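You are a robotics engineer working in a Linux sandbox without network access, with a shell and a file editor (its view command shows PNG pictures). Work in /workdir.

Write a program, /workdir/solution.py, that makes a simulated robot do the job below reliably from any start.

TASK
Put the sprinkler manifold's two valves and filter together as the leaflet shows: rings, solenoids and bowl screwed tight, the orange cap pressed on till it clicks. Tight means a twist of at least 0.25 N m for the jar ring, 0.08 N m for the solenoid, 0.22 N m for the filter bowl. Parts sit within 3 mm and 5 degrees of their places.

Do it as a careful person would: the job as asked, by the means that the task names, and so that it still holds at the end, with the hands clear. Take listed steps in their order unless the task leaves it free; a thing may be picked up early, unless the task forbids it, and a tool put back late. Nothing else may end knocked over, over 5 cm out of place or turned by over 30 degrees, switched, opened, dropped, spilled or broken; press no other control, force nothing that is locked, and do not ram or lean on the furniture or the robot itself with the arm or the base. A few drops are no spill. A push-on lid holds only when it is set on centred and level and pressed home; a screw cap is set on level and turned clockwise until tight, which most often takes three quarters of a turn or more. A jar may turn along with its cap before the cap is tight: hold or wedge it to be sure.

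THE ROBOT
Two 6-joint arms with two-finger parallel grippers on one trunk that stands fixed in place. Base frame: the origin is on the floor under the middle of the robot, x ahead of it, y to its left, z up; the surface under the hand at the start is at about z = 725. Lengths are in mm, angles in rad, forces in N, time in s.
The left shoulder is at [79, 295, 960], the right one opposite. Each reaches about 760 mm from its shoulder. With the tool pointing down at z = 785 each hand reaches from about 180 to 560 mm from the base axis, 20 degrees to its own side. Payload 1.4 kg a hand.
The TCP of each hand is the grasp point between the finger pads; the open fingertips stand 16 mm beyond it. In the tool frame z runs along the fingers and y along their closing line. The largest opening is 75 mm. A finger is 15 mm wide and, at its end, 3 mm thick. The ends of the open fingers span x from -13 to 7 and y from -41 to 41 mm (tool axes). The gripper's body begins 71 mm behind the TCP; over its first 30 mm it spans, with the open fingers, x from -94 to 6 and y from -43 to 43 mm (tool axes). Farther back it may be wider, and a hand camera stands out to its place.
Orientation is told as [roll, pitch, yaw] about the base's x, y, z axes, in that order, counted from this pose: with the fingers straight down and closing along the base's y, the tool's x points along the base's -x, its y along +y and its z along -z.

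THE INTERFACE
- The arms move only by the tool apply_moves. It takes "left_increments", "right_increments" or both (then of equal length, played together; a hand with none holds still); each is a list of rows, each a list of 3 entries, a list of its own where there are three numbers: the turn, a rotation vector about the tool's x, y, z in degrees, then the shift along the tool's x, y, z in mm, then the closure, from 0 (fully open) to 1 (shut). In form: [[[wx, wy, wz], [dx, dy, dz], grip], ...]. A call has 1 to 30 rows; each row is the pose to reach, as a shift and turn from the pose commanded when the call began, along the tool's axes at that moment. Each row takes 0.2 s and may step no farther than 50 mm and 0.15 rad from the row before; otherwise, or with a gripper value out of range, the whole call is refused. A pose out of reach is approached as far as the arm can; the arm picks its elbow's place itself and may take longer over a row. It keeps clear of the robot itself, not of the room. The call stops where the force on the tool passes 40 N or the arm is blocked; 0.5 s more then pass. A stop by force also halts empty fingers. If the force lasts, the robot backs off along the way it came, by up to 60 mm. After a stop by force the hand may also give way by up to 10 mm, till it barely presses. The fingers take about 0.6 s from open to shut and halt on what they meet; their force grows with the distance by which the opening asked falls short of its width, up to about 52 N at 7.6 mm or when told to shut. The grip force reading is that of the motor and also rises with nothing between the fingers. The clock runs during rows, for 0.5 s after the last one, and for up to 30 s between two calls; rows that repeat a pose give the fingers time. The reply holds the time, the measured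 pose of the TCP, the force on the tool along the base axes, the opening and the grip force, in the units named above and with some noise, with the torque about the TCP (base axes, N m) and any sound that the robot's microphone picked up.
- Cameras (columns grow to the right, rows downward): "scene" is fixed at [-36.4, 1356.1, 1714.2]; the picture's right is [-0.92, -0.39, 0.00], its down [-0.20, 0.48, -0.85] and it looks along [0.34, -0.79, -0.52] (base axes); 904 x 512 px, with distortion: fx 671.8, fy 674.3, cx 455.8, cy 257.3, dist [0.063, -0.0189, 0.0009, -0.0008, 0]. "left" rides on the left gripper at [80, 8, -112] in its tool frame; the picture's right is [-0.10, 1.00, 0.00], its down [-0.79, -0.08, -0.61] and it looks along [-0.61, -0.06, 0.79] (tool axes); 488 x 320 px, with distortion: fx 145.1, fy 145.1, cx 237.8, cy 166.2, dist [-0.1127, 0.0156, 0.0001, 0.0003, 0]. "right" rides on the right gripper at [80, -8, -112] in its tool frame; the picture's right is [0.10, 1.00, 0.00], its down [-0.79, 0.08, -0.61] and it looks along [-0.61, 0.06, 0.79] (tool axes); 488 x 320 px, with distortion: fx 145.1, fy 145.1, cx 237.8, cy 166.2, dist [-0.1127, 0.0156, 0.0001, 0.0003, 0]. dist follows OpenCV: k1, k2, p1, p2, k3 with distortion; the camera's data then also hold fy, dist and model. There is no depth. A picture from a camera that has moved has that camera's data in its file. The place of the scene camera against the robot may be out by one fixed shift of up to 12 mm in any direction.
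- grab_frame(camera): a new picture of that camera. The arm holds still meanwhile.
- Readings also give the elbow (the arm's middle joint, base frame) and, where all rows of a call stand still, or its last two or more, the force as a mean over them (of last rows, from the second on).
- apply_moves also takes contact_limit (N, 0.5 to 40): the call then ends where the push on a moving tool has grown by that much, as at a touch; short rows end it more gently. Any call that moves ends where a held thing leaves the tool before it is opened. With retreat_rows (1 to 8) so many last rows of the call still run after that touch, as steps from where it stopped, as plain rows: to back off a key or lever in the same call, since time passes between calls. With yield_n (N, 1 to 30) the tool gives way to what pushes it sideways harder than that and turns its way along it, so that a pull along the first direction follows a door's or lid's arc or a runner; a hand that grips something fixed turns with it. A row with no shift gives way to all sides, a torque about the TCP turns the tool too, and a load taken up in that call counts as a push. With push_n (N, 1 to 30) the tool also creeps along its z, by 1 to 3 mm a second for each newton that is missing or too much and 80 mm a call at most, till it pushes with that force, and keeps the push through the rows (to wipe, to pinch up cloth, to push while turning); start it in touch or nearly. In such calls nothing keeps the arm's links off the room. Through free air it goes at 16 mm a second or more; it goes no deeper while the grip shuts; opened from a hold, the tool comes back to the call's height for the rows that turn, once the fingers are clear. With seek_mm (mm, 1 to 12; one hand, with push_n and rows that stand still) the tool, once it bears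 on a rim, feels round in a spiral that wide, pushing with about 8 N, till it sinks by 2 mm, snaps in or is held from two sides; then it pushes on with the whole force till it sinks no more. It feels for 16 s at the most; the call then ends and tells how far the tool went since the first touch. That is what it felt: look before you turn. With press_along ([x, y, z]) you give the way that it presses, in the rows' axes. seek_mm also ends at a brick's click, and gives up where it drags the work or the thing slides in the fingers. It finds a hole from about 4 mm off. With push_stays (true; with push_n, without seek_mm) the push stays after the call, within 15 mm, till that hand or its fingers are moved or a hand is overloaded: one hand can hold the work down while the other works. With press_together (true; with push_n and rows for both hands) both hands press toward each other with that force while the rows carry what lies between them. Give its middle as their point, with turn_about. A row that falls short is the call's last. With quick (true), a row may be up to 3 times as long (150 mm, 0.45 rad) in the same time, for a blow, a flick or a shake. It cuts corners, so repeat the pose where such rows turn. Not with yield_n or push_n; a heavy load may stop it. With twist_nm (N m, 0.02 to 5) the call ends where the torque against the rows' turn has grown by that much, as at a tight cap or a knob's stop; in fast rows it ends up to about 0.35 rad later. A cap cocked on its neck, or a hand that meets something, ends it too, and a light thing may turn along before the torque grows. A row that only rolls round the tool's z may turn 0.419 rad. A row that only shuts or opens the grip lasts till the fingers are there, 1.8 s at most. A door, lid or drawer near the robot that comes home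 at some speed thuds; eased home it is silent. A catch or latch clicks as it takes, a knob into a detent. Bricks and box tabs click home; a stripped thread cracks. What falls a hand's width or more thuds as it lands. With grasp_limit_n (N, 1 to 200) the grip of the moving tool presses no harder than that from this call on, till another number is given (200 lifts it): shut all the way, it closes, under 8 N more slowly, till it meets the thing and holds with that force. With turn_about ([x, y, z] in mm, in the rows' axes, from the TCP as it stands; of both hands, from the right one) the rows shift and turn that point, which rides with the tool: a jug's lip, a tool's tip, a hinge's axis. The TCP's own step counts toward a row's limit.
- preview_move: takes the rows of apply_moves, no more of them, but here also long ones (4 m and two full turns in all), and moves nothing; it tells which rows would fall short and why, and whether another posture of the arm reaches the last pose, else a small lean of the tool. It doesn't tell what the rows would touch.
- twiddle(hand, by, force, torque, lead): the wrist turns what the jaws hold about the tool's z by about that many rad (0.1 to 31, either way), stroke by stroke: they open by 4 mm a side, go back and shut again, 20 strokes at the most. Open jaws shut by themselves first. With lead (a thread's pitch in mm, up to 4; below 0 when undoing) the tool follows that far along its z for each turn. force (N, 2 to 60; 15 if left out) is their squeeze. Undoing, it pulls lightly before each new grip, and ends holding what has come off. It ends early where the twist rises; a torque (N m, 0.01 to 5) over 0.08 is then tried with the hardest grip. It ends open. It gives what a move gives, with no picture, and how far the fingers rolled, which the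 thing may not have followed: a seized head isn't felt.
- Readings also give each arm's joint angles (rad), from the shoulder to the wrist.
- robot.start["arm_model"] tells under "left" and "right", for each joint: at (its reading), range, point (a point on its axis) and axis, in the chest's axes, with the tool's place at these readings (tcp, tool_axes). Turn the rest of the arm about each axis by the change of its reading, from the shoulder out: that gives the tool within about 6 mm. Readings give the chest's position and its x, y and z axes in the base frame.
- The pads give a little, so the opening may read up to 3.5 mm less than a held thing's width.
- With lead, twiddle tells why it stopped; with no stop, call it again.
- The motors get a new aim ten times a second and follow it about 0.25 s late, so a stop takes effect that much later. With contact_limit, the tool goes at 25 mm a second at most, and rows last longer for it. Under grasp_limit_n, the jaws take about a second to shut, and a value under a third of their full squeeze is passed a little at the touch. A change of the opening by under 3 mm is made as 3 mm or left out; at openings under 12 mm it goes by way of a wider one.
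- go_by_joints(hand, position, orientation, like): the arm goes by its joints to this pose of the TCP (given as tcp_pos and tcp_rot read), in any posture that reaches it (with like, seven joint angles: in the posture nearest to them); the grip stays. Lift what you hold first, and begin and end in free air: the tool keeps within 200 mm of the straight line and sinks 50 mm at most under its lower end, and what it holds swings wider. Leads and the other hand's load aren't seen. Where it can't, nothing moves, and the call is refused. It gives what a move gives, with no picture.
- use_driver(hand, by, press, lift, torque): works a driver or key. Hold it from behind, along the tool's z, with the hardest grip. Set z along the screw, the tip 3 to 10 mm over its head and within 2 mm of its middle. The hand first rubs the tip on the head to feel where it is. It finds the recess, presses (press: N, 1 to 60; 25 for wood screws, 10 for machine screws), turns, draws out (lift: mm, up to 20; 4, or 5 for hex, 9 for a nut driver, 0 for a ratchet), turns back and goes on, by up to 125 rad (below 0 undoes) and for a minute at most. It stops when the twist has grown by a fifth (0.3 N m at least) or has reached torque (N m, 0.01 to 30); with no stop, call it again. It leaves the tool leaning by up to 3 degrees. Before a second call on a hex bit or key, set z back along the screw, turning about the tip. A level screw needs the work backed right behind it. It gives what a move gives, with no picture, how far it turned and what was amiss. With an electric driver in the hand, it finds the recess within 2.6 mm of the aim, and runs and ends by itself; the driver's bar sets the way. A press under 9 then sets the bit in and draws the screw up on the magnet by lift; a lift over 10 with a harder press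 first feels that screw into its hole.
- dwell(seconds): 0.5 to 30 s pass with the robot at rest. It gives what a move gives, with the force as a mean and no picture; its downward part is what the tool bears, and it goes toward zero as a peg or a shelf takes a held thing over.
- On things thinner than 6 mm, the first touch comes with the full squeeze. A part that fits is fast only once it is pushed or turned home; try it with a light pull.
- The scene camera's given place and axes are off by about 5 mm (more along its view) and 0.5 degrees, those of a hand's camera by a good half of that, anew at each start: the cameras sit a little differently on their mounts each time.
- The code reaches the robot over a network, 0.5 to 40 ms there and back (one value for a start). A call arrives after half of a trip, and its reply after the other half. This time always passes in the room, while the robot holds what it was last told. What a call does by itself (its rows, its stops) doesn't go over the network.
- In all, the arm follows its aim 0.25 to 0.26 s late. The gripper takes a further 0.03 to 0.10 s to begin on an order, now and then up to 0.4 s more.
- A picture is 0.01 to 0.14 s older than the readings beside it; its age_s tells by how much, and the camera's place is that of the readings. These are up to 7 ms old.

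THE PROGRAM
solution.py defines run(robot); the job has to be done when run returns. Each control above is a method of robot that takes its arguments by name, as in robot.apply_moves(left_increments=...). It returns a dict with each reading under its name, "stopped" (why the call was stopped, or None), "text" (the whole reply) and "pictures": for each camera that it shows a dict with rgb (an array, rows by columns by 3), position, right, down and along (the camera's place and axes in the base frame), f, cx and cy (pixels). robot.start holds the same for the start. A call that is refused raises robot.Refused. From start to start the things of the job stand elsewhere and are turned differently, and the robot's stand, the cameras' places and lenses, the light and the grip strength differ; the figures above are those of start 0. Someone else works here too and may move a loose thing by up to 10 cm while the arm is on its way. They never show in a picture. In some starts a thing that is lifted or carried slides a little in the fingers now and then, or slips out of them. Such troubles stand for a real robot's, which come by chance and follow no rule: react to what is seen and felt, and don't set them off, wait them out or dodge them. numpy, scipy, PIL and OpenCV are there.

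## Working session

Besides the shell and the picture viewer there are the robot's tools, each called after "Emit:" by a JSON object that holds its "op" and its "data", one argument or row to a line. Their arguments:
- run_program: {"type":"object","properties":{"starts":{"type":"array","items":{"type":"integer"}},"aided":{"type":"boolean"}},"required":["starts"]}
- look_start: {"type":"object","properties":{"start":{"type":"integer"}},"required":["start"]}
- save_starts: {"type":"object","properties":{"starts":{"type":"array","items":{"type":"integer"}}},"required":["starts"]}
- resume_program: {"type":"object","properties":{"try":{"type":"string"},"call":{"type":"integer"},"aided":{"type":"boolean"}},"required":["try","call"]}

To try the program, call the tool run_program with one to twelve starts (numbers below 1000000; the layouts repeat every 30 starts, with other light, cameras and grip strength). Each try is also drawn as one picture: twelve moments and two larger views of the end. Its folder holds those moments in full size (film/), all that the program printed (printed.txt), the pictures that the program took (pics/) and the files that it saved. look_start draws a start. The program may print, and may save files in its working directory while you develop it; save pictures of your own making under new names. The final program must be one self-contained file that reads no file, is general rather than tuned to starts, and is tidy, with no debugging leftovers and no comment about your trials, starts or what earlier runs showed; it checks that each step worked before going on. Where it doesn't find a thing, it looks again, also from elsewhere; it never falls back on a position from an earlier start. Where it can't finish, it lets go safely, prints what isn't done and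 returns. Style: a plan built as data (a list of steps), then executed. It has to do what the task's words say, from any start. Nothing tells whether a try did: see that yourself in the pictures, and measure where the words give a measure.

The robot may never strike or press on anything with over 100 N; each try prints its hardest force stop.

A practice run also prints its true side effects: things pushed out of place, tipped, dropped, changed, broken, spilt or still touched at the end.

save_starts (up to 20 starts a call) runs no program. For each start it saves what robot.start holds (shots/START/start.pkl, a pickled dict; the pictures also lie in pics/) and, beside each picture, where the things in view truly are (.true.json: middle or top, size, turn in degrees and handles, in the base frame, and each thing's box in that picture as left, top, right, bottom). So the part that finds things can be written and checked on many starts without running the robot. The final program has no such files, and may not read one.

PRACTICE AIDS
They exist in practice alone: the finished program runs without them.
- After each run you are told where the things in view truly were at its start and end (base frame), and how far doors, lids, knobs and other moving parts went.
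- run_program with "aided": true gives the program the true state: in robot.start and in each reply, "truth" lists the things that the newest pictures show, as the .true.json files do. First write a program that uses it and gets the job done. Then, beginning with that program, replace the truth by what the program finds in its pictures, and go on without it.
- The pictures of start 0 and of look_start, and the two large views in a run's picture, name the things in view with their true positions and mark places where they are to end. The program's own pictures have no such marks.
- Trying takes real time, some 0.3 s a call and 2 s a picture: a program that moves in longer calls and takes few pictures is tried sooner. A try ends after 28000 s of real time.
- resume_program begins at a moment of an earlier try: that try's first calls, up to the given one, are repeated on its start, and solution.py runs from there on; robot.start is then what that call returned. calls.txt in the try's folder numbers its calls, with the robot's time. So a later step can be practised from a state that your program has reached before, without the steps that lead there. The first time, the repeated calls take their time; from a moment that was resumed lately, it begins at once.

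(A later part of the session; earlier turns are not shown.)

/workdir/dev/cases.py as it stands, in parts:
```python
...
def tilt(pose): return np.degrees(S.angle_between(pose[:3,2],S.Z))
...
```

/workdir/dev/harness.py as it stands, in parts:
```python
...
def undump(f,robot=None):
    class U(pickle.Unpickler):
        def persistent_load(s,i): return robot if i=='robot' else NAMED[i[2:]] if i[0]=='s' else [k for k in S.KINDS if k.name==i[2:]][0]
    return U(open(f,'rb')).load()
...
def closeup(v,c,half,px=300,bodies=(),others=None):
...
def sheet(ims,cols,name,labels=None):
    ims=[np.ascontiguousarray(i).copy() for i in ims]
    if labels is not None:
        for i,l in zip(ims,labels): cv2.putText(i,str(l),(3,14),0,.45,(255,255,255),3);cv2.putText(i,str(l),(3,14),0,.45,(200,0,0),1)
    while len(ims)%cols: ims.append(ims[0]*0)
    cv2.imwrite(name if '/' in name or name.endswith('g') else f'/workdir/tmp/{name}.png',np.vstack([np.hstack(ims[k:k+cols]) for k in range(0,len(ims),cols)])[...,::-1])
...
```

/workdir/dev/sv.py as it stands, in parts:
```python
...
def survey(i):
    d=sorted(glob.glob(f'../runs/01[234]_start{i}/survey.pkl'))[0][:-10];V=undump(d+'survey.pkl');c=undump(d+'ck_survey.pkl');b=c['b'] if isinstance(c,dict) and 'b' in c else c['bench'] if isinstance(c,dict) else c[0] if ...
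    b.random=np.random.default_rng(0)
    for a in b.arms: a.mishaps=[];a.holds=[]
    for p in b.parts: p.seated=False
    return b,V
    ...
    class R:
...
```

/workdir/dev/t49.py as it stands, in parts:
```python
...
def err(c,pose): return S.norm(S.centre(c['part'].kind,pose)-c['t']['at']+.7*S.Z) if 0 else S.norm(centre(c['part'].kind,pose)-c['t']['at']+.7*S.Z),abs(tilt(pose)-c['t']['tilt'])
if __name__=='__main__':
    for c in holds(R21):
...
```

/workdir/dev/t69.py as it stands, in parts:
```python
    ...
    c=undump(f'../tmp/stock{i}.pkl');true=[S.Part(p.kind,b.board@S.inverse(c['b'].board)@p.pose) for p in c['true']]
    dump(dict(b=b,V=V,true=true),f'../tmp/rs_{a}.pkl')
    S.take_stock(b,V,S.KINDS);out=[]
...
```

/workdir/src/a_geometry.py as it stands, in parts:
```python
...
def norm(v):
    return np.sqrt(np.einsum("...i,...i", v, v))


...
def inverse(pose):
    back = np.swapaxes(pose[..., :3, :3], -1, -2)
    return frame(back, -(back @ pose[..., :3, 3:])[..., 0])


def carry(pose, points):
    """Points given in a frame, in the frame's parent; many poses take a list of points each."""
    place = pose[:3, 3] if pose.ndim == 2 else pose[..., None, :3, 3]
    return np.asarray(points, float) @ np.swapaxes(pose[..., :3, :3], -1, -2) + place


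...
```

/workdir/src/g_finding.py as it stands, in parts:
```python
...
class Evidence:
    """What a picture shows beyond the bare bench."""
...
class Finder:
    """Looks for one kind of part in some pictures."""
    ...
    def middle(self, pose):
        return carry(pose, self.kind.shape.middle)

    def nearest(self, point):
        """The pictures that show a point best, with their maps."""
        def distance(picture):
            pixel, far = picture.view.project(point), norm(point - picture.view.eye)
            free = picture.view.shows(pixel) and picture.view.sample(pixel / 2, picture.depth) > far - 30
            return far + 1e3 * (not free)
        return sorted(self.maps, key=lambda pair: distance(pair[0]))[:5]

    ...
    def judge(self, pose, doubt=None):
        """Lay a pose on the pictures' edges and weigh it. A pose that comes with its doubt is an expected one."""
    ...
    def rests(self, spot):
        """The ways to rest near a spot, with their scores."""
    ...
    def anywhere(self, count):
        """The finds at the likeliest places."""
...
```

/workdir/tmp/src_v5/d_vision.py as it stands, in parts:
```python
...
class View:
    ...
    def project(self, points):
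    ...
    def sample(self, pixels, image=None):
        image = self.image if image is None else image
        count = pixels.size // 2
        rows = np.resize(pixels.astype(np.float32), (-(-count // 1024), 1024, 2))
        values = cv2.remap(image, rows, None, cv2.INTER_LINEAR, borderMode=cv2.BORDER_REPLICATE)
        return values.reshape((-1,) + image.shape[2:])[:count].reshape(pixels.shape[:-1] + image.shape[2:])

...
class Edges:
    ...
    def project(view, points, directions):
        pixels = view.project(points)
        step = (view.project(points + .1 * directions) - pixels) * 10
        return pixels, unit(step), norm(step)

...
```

```bash
cd /workdir/dev; grep "stock\|BEGIN\|TROUBLE\|examine.*\(plunger\|spring\)\|reach .*\(plunger\|spring\)" ../runs/023_start25/trace.txt | cut -c1-150 | head -80
```

```text
32 stock jar ring (129,284,9.2) t1 q0.50 sh0.45 e0.85 TRUE t0 err(0.8,0.5,0.2)
32 stock jar ring (89,196,8.7) t0 q0.40 sh0.24 e1 TRUE t0 err(0.5,0.0,-0.3)
32 stock diaphragm (-47,276,12.7) t1 q0.51 sh0.41 e1 TRUE t0 err(-0.2,0.4,-0.3)
32 stock diaphragm (-178,254,0.9) t0 q0.62 sh0.49 e1 TRUE t0 err(-131.3,-22.4,-12.1)
32 stock orange cap (-87,-273,7.6) t0 q0.57 sh0.49 e1 TRUE t0 err(-0.0,0.3,0.6)
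32 stock gasket (-8,-212,9.9) t3 q0.35 sh0.48 e0.85 TRUE t0 err(0.1,-0.1,-0.1)
32 stock bonnet (-10,204,22.8) t0 q0.56 sh0.43 e1 TRUE t0 err(-0.0,0.2,-0.2)
32 stock bonnet (-181,177,10.9) t0 q0.45 sh0.47 e1 TRUE t0 err(-170.9,-26.6,-12.1)
32 stock filter bowl (115,-241,21.9) t95 q0.47 sh0.54 e0.85 TRUE t95 err(0.1,-0.7,-0.1)
32 stock solenoid (-180,-47,0.3) t90 q0.37 sh0.45 e1 TRUE t90 err(-1.3,-3.5,-0.7)
32 stock solenoid (-194,-169,1.1) t90 q0.46 sh0.41 e1 TRUE t90 err(-4.2,-0.8,0.1)
32 stock filter screen (-22,-307,35.2) t0 q0.42 sh0.31 e1 TRUE t0 err(0.2,0.1,0.2)
32 stock spring (-195,-25,-3.1) t0 q0.37 sh0.40 e1 TRUE t0 err(-0.3,0.4,-0.1)
32 stock spring (-160,107,-3.0) t0 q0.19 sh0.48 e1 TRUE t0 err(-0.5,-0.6,-0.0)
32 stock plunger (-127,3,14.9) t0 q0.43 sh0.60 e1 TRUE t0 err(-0.4,-0.7,-0.1)
32 stock plunger (78,136,11.6) t34 q0.26 sh0.37 e0.85 TRUE t0 err(204.8,131.9,-3.4)
32 BEGIN 0 diaphragm middle valve t 0
66 BEGIN 1 diaphragm right valve t 0
96 BEGIN 2 spring middle valve t 0
101 examine spring (-194,-24,-5.3) t7 q0.41 sh0.58 e0.85 TRUE t0 err(1.2,1.2,-2.3)
105 reach spring (-193,-26,-2.6) t6 q-0.11 sh0.40 e0.85 rival11.6 d3.5 TRUE t0 err(1.6,-1.1,0.4)
105 TROUBLE spring Trouble('the spring has moved') reach_for<take<bring
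110 examine spring (-194,-24,-4.9) t7 q0.38 sh0.55 e0.85 TRUE t0 err(1.0,1.1,-1.9)
114 reach spring (-194,-26,-3.0) t7 q-0.26 sh0.31 e0.85 rival0.0 d2.8 TRUE t0 err(1.2,-0.9,0.0)
114 TROUBLE spring Trouble('the spring has moved') reach_for<take<bring
119 examine spring (-195,-24,-3.4) t0 q0.39 sh0.53 e1 TRUE t0 err(0.0,0.5,-0.4)
123 reach spring (-193,-26,-3.3) t0 q-0.17 sh0.38 e1 rival0.0 d2.6 TRUE t0 err(1.9,-1.4,-0.3)
123 TROUBLE spring Trouble('the spring has moved') reach_for<take<bring
128 examine spring (-193,-24,-4.6) t14 q0.44 sh0.57 e0.85 TRUE t0 err(2.2,1.4,-1.6)
131 reach spring (-194,-25,-3.7) t12 q-0.28 sh0.41 e0.85 rival0.0 d1.9 TRUE t0 err(1.3,-0.1,-0.7)
131 TROUBLE spring Trouble('the spring has moved') reach_for<take<bring
135 examine spring (-193,-24,-4.2) t15 q0.45 sh0.57 e0.85 TRUE t0 err(2.1,1.1,-1.2)
139 reach spring (-193,-27,-2.6) t16 q-0.07 sh0.34 e0.85 rival0.0 d3.8 TRUE t0 err(1.7,-2.4,0.4)
139 TROUBLE spring Trouble('the spring has moved') reach_for<take<bring
144 examine spring (-193,-23,-4.8) t14 q0.42 sh0.57 e0.85 TRUE t0 err(2.1,1.5,-1.8)
147 reach spring (-195,-23,-1.8) t14 q0.13 sh0.63 e0.85 rival1.3 d4.0 TRUE t0 err(-0.5,1.6,1.2)
173 examine spring (40,-0,62.7) t1 q0.18 sh0.43 e1.1 TRUE t0 err(0.5,-0.4,-1.3)
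173 BEGIN 3 spring right valve t 0
178 examine spring (-160,108,-3.1) t0 q0.29 sh0.59 e1 TRUE t0 err(-0.4,0.1,-0.1)
182 reach spring (-160,109,-3.0) t0 q0.32 sh0.59 e1 rival1.0 d1.2 TRUE t0 err(0.2,1.2,-0.0)
206 examine spring (42,-86,63.2) t1 q0.13 sh0.38 e1.1 TRUE t0 err(0.1,-0.3,-0.8)
206 BEGIN 4 bonnet middle valve t 0
238 BEGIN 5 bonnet right valve t 0
268 BEGIN 6 jar ring middle valve t 0
380 BEGIN 7 jar ring right valve t 0
499 BEGIN 8 plunger middle valve t 0
503 examine plunger (-127,4,15.0) t0 q0.48 sh0.61 e1 TRUE t0 err(3.2,0.1,-0.0)
507 reach plunger (-126,4,15.0) t0 q0.46 sh0.74 e1 rival1.0 d0.4 TRUE t0 err(3.6,0.2,-0.0)
531 examine plunger (40,4,90.4) t16 q0.38 sh0.75 e0.85 TRUE t0 err(2.7,5.3,-1.6)
537 examine plunger (40,-0,91.4) t2 q0.43 sh0.68 e1.1 TRUE t0 err(3.1,0.9,-0.6)
537 BEGIN 9 plunger right valve t 0
542 examine plunger (71,128,19.5) t30 q0.10 sh0.34 e0.85 TRUE t0 err(34.0,128.7,-72.5)
545 reach plunger (70,129,17.2) t31 q-0.31 sh0.50 e0.85 rival6342.4 d2.6 TRUE t0 err(33.4,129.6,-74.8)
545 TROUBLE plunger Trouble('the plunger has moved') reach_for<take<bring
549 examine plunger (64,127,22.9) t33 q0.19 sh0.33 e0.85 TRUE t0 err(26.5,128.2,-69.1)
552 reach plunger (62,126,23.4) t32 q0.18 sh0.28 e0.55 rival2.9 d1.5 TRUE t0 err(25.3,127.4,-68.6)
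555 TROUBLE plunger Trouble('the fingers missed the plunger') take<bring
560 examine plunger (63,128,22.8) t32 q0.16 sh0.36 e0.55 TRUE t0 err(25.7,129.1,-69.2)
563 reach plunger (65,129,22.5) t31 q0.15 sh0.30 e0.55 rival3.6 d2.4 TRUE t0 err(27.7,130.3,-69.5)
563 TROUBLE plunger Trouble('the plunger has moved') reach_for<take<bring
567 examine plunger (60,127,22.2) t30 q0.09 sh0.36 e0.85 TRUE t0 err(22.7,127.6,-69.8)
570 reach plunger (59,126,22.0) t31 q-0.15 sh0.35 e0.85 rival7097.9 d1.2 TRUE t0 err(22.1,126.7,-70.0)
570 TROUBLE plunger Trouble('the plunger has moved') reach_for<take<bring
574 examine plunger (59,120,25.3) t35 q0.16 sh0.31 e0.55 TRUE t0 err(22.4,121.4,-66.7)
577 reach plunger (61,121,26.9) t35 q0.17 sh0.41 e0.55 rival2.2 d2.7 TRUE t0 err(24.5,122.2,-65.1)
580 TROUBLE plunger Trouble('the fingers missed the plunger') take<bring
585 examine plunger (57,126,30.3) t34 q0.17 sh0.31 e0.55 TRUE t0 err(20.3,126.9,-61.7)
588 reach plunger (59,128,31.8) t33 q0.27 sh0.37 e0.55 rival2.0 d3.0 TRUE t0 err(22.0,128.7,-60.2)
592 TROUBLE plunger Trouble('the fingers missed the plunger') take<bring
597 examine plunger (68,129,20.7) t22 q0.20 sh0.42 e0.85 TRUE t0 err(31.1,129.6,-71.3)
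600 reach plunger (69,130,21.9) t23 q-0.25 sh0.36 e0.85 rival0.0 d1.9 TRUE t0 err(32.1,130.7,-70.1)
600 TROUBLE plunger Trouble('the plunger has moved') reach_for<take<bring
604 examine plunger (64,126,14.6) t28 q0.14 sh0.39 e0.85 TRUE t0 err(26.9,127.0,-77.4)
607 reach plunger (63,126,13.2) t28 q0.11 sh0.29 e0.85 rival2.5 d1.6 TRUE t0 err(26.2,126.8,-78.8)
610 TROUBLE plunger Trouble('the fingers missed the plunger') take<bring
615 examine plunger (59,126,13.3) t33 q0.13 sh0.38 e0.85 TRUE t0 err(22.1,127.4,-78.7)
618 reach plunger (58,127,12.4) t34 q-0.06 sh0.40 e0.85 rival3.5 d1.4 TRUE t0 err(21.4,128.3,-79.6)
618 TROUBLE plunger Trouble('the plunger has moved') reach_for<take<bring
622 examine plunger (26,110,12.6) t36 q0.46 sh0.35 e0.85 TRUE t0 err(-10.6,110.7,-79.4)
622 TROUBLE plunger Trouble('no way to take the plunger') shove<dislodge<bring
```

```bash
cd /workdir/dev; cat > t70.py <<'E'
from sv import *
def load(a):
    if '_' in a: c=undump(f'../tmp/rs_{a}.pkl');return c['b'],c['V'],c['true']
    c=undump(f'../tmp/stock{a}.pkl');return c['b'],survey(int(a))[1],c['true']
def report(a,K):
    b,V,true=load(a);b.parts=[t for t in true if S.KINDS.index(t.kind)<S.KINDS.index(K)]
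    E=[S.Evidence(v,b,()) for v in V];F=S.Finder(b,K,E);T=[t for t in true if t.kind is K]
    near=lambda p:min(S.norm((p-t.middle)[:2]) for t in T)
    spots=list(F.spots(24));R=[F.rests(s) for s in spots];order=np.argsort([-r[1].max() for r in R])
    print(a,K.name,'true spots (spot rank, rest rank, score):',[(i,int(np.where(order==i)[0][0]),round(R[i][1].max())) for i,s in enumerate(spots) if near(s)<K.shape.radius],'top',[round(R[i][1].max()) for i in order[:6]])
    for f in sorted(F.anywhere(K.count+3),key=lambda f:-f.worth)[:9]:
        m=F.middle(f.pose);print('   ','TRUE ' if near(m)<8 else 'false',S.carry(S.inverse(b.board),m).round(),f't{tilt(f.pose):.0f} a{f.area:.0f} q{f.quality:.2f} sh{f.share:.2f} e{f.ease} w{f.worth:.1f}')
    for t in T:
        f=F.judge(t.pose);print('    at truth',S.carry(S.inverse(b.board),t.middle).round(),f't{tilt(f.pose):.0f} a{f.area:.0f} q{f.quality:.2f} sh{f.share:.2f} e{f.ease} w{f.worth:.1f}')
if __name__=='__main__':
    for a,K in (('23_25',S.PLUNGER),('25',S.PLUNGER),('8',S.PLUNGER),('12',S.SCREEN)): report(a,K)
E
python t70.py
```

```text
23_25 plunger true spots (spot rank, rest rank, score): [(0, 0, 274), (6, 2, 129), (12, 1, 134)] top [274, 134, 129, 120, 91, 84]
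    TRUE  [-127.    4.   15.] t2 a527 q0.57 sh0.72 e1 w190.7
    TRUE  [-127.    4.   15.] t0 a526 q0.56 sh0.72 e1 w186.8
    TRUE  [-154.   24.   -8.] t90 a617 q0.27 sh0.77 e1 w145.2
    TRUE  [-155.   25.   -7.] t83 a635 q0.29 sh0.75 e0.85 w126.0
    TRUE  [-154.   23.  -10.] t89 a607 q0.20 sh0.76 e0.85 w94.6
    TRUE  [-154.   23.  -10.] t88 a612 q0.20 sh0.76 e0.85 w94.4
    false [ 33. 144.  15.] t0 a562 q0.13 sh0.23 e1 w7.6
    false [ 106. -202.   15.] t0 a230 q0.22 sh0.25 e1 w5.0
    false [  81. -203.   19.] t37 a349 q-1.26 sh0.30 e0.55 w-19.9
    at truth [-155.   24.   -8.] t89 a623 q0.26 sh0.77 e1 w142.3
    at truth [-127.    4.   15.] t0 a526 q0.56 sh0.72 e1 w186.3
25 plunger true spots (spot rank, rest rank, score): [(0, 0, 281), (7, 2, 133), (13, 1, 136)] top [281, 136, 133, 98, 95, 95]
    TRUE  [-127.    4.   14.] t1 a512 q0.58 sh0.74 e1 w196.3
    TRUE  [-127.    4.   15.] t0 a513 q0.57 sh0.72 e1 w186.1
    TRUE  [-127.    4.   15.] t0 a513 q0.57 sh0.72 e1 w185.9
    TRUE  [-154.   24.   -8.] t90 a597 q0.29 sh0.77 e1 w143.2
    TRUE  [-155.   24.   -8.] t82 a616 q0.31 sh0.73 e0.85 w118.0
    TRUE  [-127.    3.   14.] t2 a494 q0.58 sh0.77 e0.55 w113.4
    TRUE  [-154.   23.  -10.] t87 a593 q0.19 sh0.76 e0.85 w89.8
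    TRUE  [-154.   23.  -10.] t88 a595 q0.19 sh0.75 e0.85 w89.6
    false [  81. -199.   15.] t36 a395 q0.39 sh0.32 e0.55 w11.3
    at truth [-155.   24.   -8.] t89 a604 q0.27 sh0.77 e1 w140.2
    at truth [-127.    4.   15.] t0 a513 q0.57 sh0.72 e1 w185.4
8 plunger true spots (spot rank, rest rank, score): [(0, 0, 286), (1, 2, 208), (5, 1, 223)] top [286, 223, 208, 95, 95, 93]
    TRUE  [-123.  -44.   15.] t0 a470 q0.59 sh0.71 e1 w167.5
    TRUE  [-166.   74.   -8.] t90 a631 q0.40 sh0.66 e1 w142.2
    TRUE  [-123.  -44.   14.] t4 a461 q0.60 sh0.75 e0.55 w102.4
    TRUE  [-166.   73.   -9.] t89 a624 q0.38 sh0.66 e0.55 w74.5
    TRUE  [-166.   73.   -9.] t88 a619 q0.38 sh0.65 e0.55 w72.5
    TRUE  [-166.   73.   -9.] t86 a595 q0.36 sh0.66 e0.55 w68.0
    TRUE  [-168.   76.    1.] t37 a600 q0.10 sh0.46 e0.55 w15.4
    false [ -58. -103.   12.] t34 a494 q0.20 sh0.34 e0.85 w15.3
    false [  13. -348.    3.] t0 a213 q0.28 sh0.09 e1 w0.7
    at truth [-166.   74.   -8.] t90 a630 q0.39 sh0.66 e1 w138.8
    at truth [-123.  -44.   15.] t0 a470 q0.59 sh0.71 e1 w169.2
12 filter screen true spots (spot rank, rest rank, score): [(0, 17, -222), (13, 12, -84)] top [99, 89, 30, -7, -8, -11]
    false [ 97. 196.  13.] t90 a215 q0.18 sh0.01 e1 w0.0
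    at truth [ -11. -263.   35.] t0 a3227 q0.10 sh0.23 e1 w37.5
```

```bash
cd /workdir/dev; cat > t71.py <<'E'
from t70 import *
import re,collections
D=collections.defaultdict(list)
for f in glob.glob('../runs/023_start*/trace.txt'):
    for l in open(f):
        m=re.match(r'\d+ (stock|examine|reach) ([a-z ]+) \((.*?)\) t(\d+) q(\S+) sh(\S+) e(\S+).*TRUE t(\S+) err\((.*)\)',l)
        if m:
            e=np.array(eval(m[9]));D[m[1],m[2],float(m[7])>1.05,S.norm(e)<9 or m[1]=='stock' and m[2]!='plunger'].append((float(m[5]),float(m[6])))
for k in sorted(D):
    a=np.array(D[k]);print(k,len(a),'q',np.percentile(a[:,0],[0,10,50]),'sh',np.percentile(a[:,1],[0,10,50]))
b,V,true=load('12');p=[t for t in true if t.kind is S.SCREEN][0];b.parts=[t for t in true if t is not p]
F=S.Finder(b,S.SCREEN,[S.Evidence(v,b,()) for v in V]);ims=[];print(F.sprites.colours)
for pic,st in F.nearest(p.middle)[:3]:
    v=pic.view;ims.append(closeup(v,p.middle,50,200));im=v.image
    print(v.sample(v.project(S.carry(p.pose,np.array([[0,0,z] for z in (15,25,35,45)])))).round().tolist())
    for m in st: v.image=np.dstack([np.clip(-m,0,1),np.clip(m,0,1),0*m]).astype(np.float32)*255;ims.append(closeup(v,p.middle,50,200))
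    v.image=im
sheet(ims,5,'../tmp/a.jpg')
E
python t71.py
```

```text
('examine', 'bonnet', False, False) 1 q [-0.92 -0.92 -0.92] sh [0.04 0.04 0.04]
('examine', 'bonnet', False, np.True_) 25 q [0.18 0.62 0.72] sh [0.28 0.4  0.46]
('examine', 'bonnet', True, np.True_) 24 q [0.2  0.23 0.28] sh [0.43 0.47 0.51]
('examine', 'diaphragm', False, False) 1 q [-0.96 -0.96 -0.96] sh [0. 0. 0.]
('examine', 'diaphragm', False, np.True_) 28 q [0.38 0.7  0.72] sh [0.42 0.45 0.5 ]
('examine', 'diaphragm', True, np.True_) 22 q [0.2  0.27 0.34] sh [0.42 0.47 0.55]
('examine', 'filter bowl', False, np.True_) 11 q [0.31 0.31 0.48] sh [0.45 0.49 0.51]
('examine', 'filter bowl', True, np.True_) 26 q [0.2  0.28 0.33] sh [0.36 0.38 0.41]
('examine', 'filter screen', False, np.True_) 7 q [0.4  0.42 0.48] sh [0.36 0.37 0.4 ]
('examine', 'filter screen', True, np.True_) 7 q [0.17 0.17 0.19] sh [0.37 0.38 0.42]
('examine', 'gasket', False, np.True_) 29 q [0.44 0.49 0.64] sh [0.37 0.43 0.48]
('examine', 'gasket', True, np.True_) 21 q [0.51 0.56 0.62] sh [0.35 0.43 0.48]
('examine', 'jar ring', False, np.True_) 50 q [0.43 0.61 0.73] sh [0.25 0.35 0.4 ]
('examine', 'jar ring', True, np.True_) 45 q [0.49 0.54 0.69] sh [0.33 0.4  0.46]
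('examine', 'orange cap', False, np.True_) 23 q [0.3  0.36 0.64] sh [0.18 0.34 0.49]
('examine', 'orange cap', True, np.True_) 7 q [0.38 0.57 0.73] sh [0.35 0.39 0.42]
('examine', 'plunger', False, False) 13 q [0.09 0.09 0.16] sh [0.24 0.31 0.36]
('examine', 'plunger', False, np.True_) 21 q [0.11 0.13 0.3 ] sh [0.48 0.54 0.61]
('examine', 'plunger', True, np.True_) 20 q [0.32 0.36 0.41] sh [0.57 0.61 0.66]
('examine', 'solenoid', False, False) 1 q [-0.96 -0.96 -0.96] sh [0.01 0.01 0.01]
('examine', 'solenoid', False, np.True_) 20 q [0.37 0.46 0.54] sh [0.41 0.42 0.47]
('examine', 'solenoid', True, np.True_) 46 q [0.2  0.27 0.38] sh [0.44 0.47 0.52]
('examine', 'spring', False, np.True_) 31 q [0.08 0.26 0.47] sh [0.36 0.5  0.57]
('examine', 'spring', True, np.True_) 25 q [0.04 0.11 0.18] sh [0.29 0.36 0.43]
('reach', 'bonnet', False, False) 1 q [-0.86 -0.86 -0.86] sh [0.06 0.06 0.06]
('reach', 'bonnet', False, np.True_) 24 q [0.3  0.59 0.74] sh [0.41 0.49 0.56]
('reach', 'diaphragm', False, np.True_) 26 q [0.   0.35 0.53] sh [0.34 0.35 0.44]
('reach', 'filter bowl', False, np.True_) 11 q [0.46 0.47 0.54] sh [0.17 0.46 0.54]
('reach', 'filter screen', False, np.True_) 7 q [0.4  0.41 0.51] sh [0.42 0.45 0.5 ]
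('reach', 'gasket', False, np.True_) 22 q [0.27 0.31 0.4 ] sh [0.33 0.39 0.49]
('reach', 'jar ring', False, np.True_) 26 q [0.43 0.62 0.75] sh [0.42 0.42 0.48]
('reach', 'orange cap', False, np.True_) 24 q [-0.04  0.08  0.7 ] sh [0.31 0.33 0.43]
('reach', 'plunger', False, False) 9 q [-0.31 -0.26  0.11] sh [0.28 0.29 0.36]
('reach', 'plunger', False, np.True_) 20 q [0.04 0.12 0.33] sh [0.56 0.58 0.7 ]
('reach', 'solenoid', False, np.True_) 20 q [0.33 0.42 0.52] sh [0.27 0.37 0.48]
('reach', 'spring', False, np.True_) 30 q [-0.28 -0.12  0.38] sh [0.31 0.36 0.54]
('stock', 'bonnet', False, np.True_) 25 q [0.39 0.52 0.68] sh [0.31 0.39 0.47]
('stock', 'diaphragm', False, np.True_) 25 q [0.51 0.6  0.64] sh [0.39 0.42 0.49]
('stock', 'filter bowl', False, np.True_) 13 q [0.36 0.43 0.49] sh [0.47 0.52 0.55]
('stock', 'filter screen', False, np.True_) 13 q [0.28 0.32 0.39] sh [0.16 0.24 0.32]
('stock', 'gasket', False, np.True_) 13 q [0.26 0.27 0.35] sh [0.42 0.43 0.49]
('stock', 'jar ring', False, np.True_) 26 q [0.4  0.59 0.65] sh [0.24 0.39 0.43]
('stock', 'orange cap', False, np.True_) 13 q [0.49 0.51 0.66] sh [0.3  0.39 0.45]
('stock', 'plunger', False, False) 2 q [0.26 0.28 0.38] sh [0.37 0.4  0.51]
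('stock', 'plunger', False, np.True_) 24 q [0.3  0.43 0.52] sh [0.55 0.62 0.69]
('stock', 'solenoid', False, np.True_) 27 q [0.19 0.32 0.42] sh [0.37 0.41 0.46]
('stock', 'spring', False, np.True_) 24 q [0.13 0.29 0.46] sh [0.39 0.42 0.49]
[[200. 165.  25.]
 [120. 106.  76.]
 [ 50.  52.  55.]]
[[116.0, 95.0, 62.0], [129.0, 107.0, 68.0], [132.0, 109.0, 56.0], [192.0, 163.0, 57.0]]
[[111.0, 94.0, 62.0], [135.0, 115.0, 71.0], [110.0, 92.0, 58.0], [184.0, 156.0, 41.0]]
[[102.0, 85.0, 65.0], [107.0, 89.0, 60.0], [115.0, 96.0, 61.0], [100.0, 83.0, 65.0]]
```

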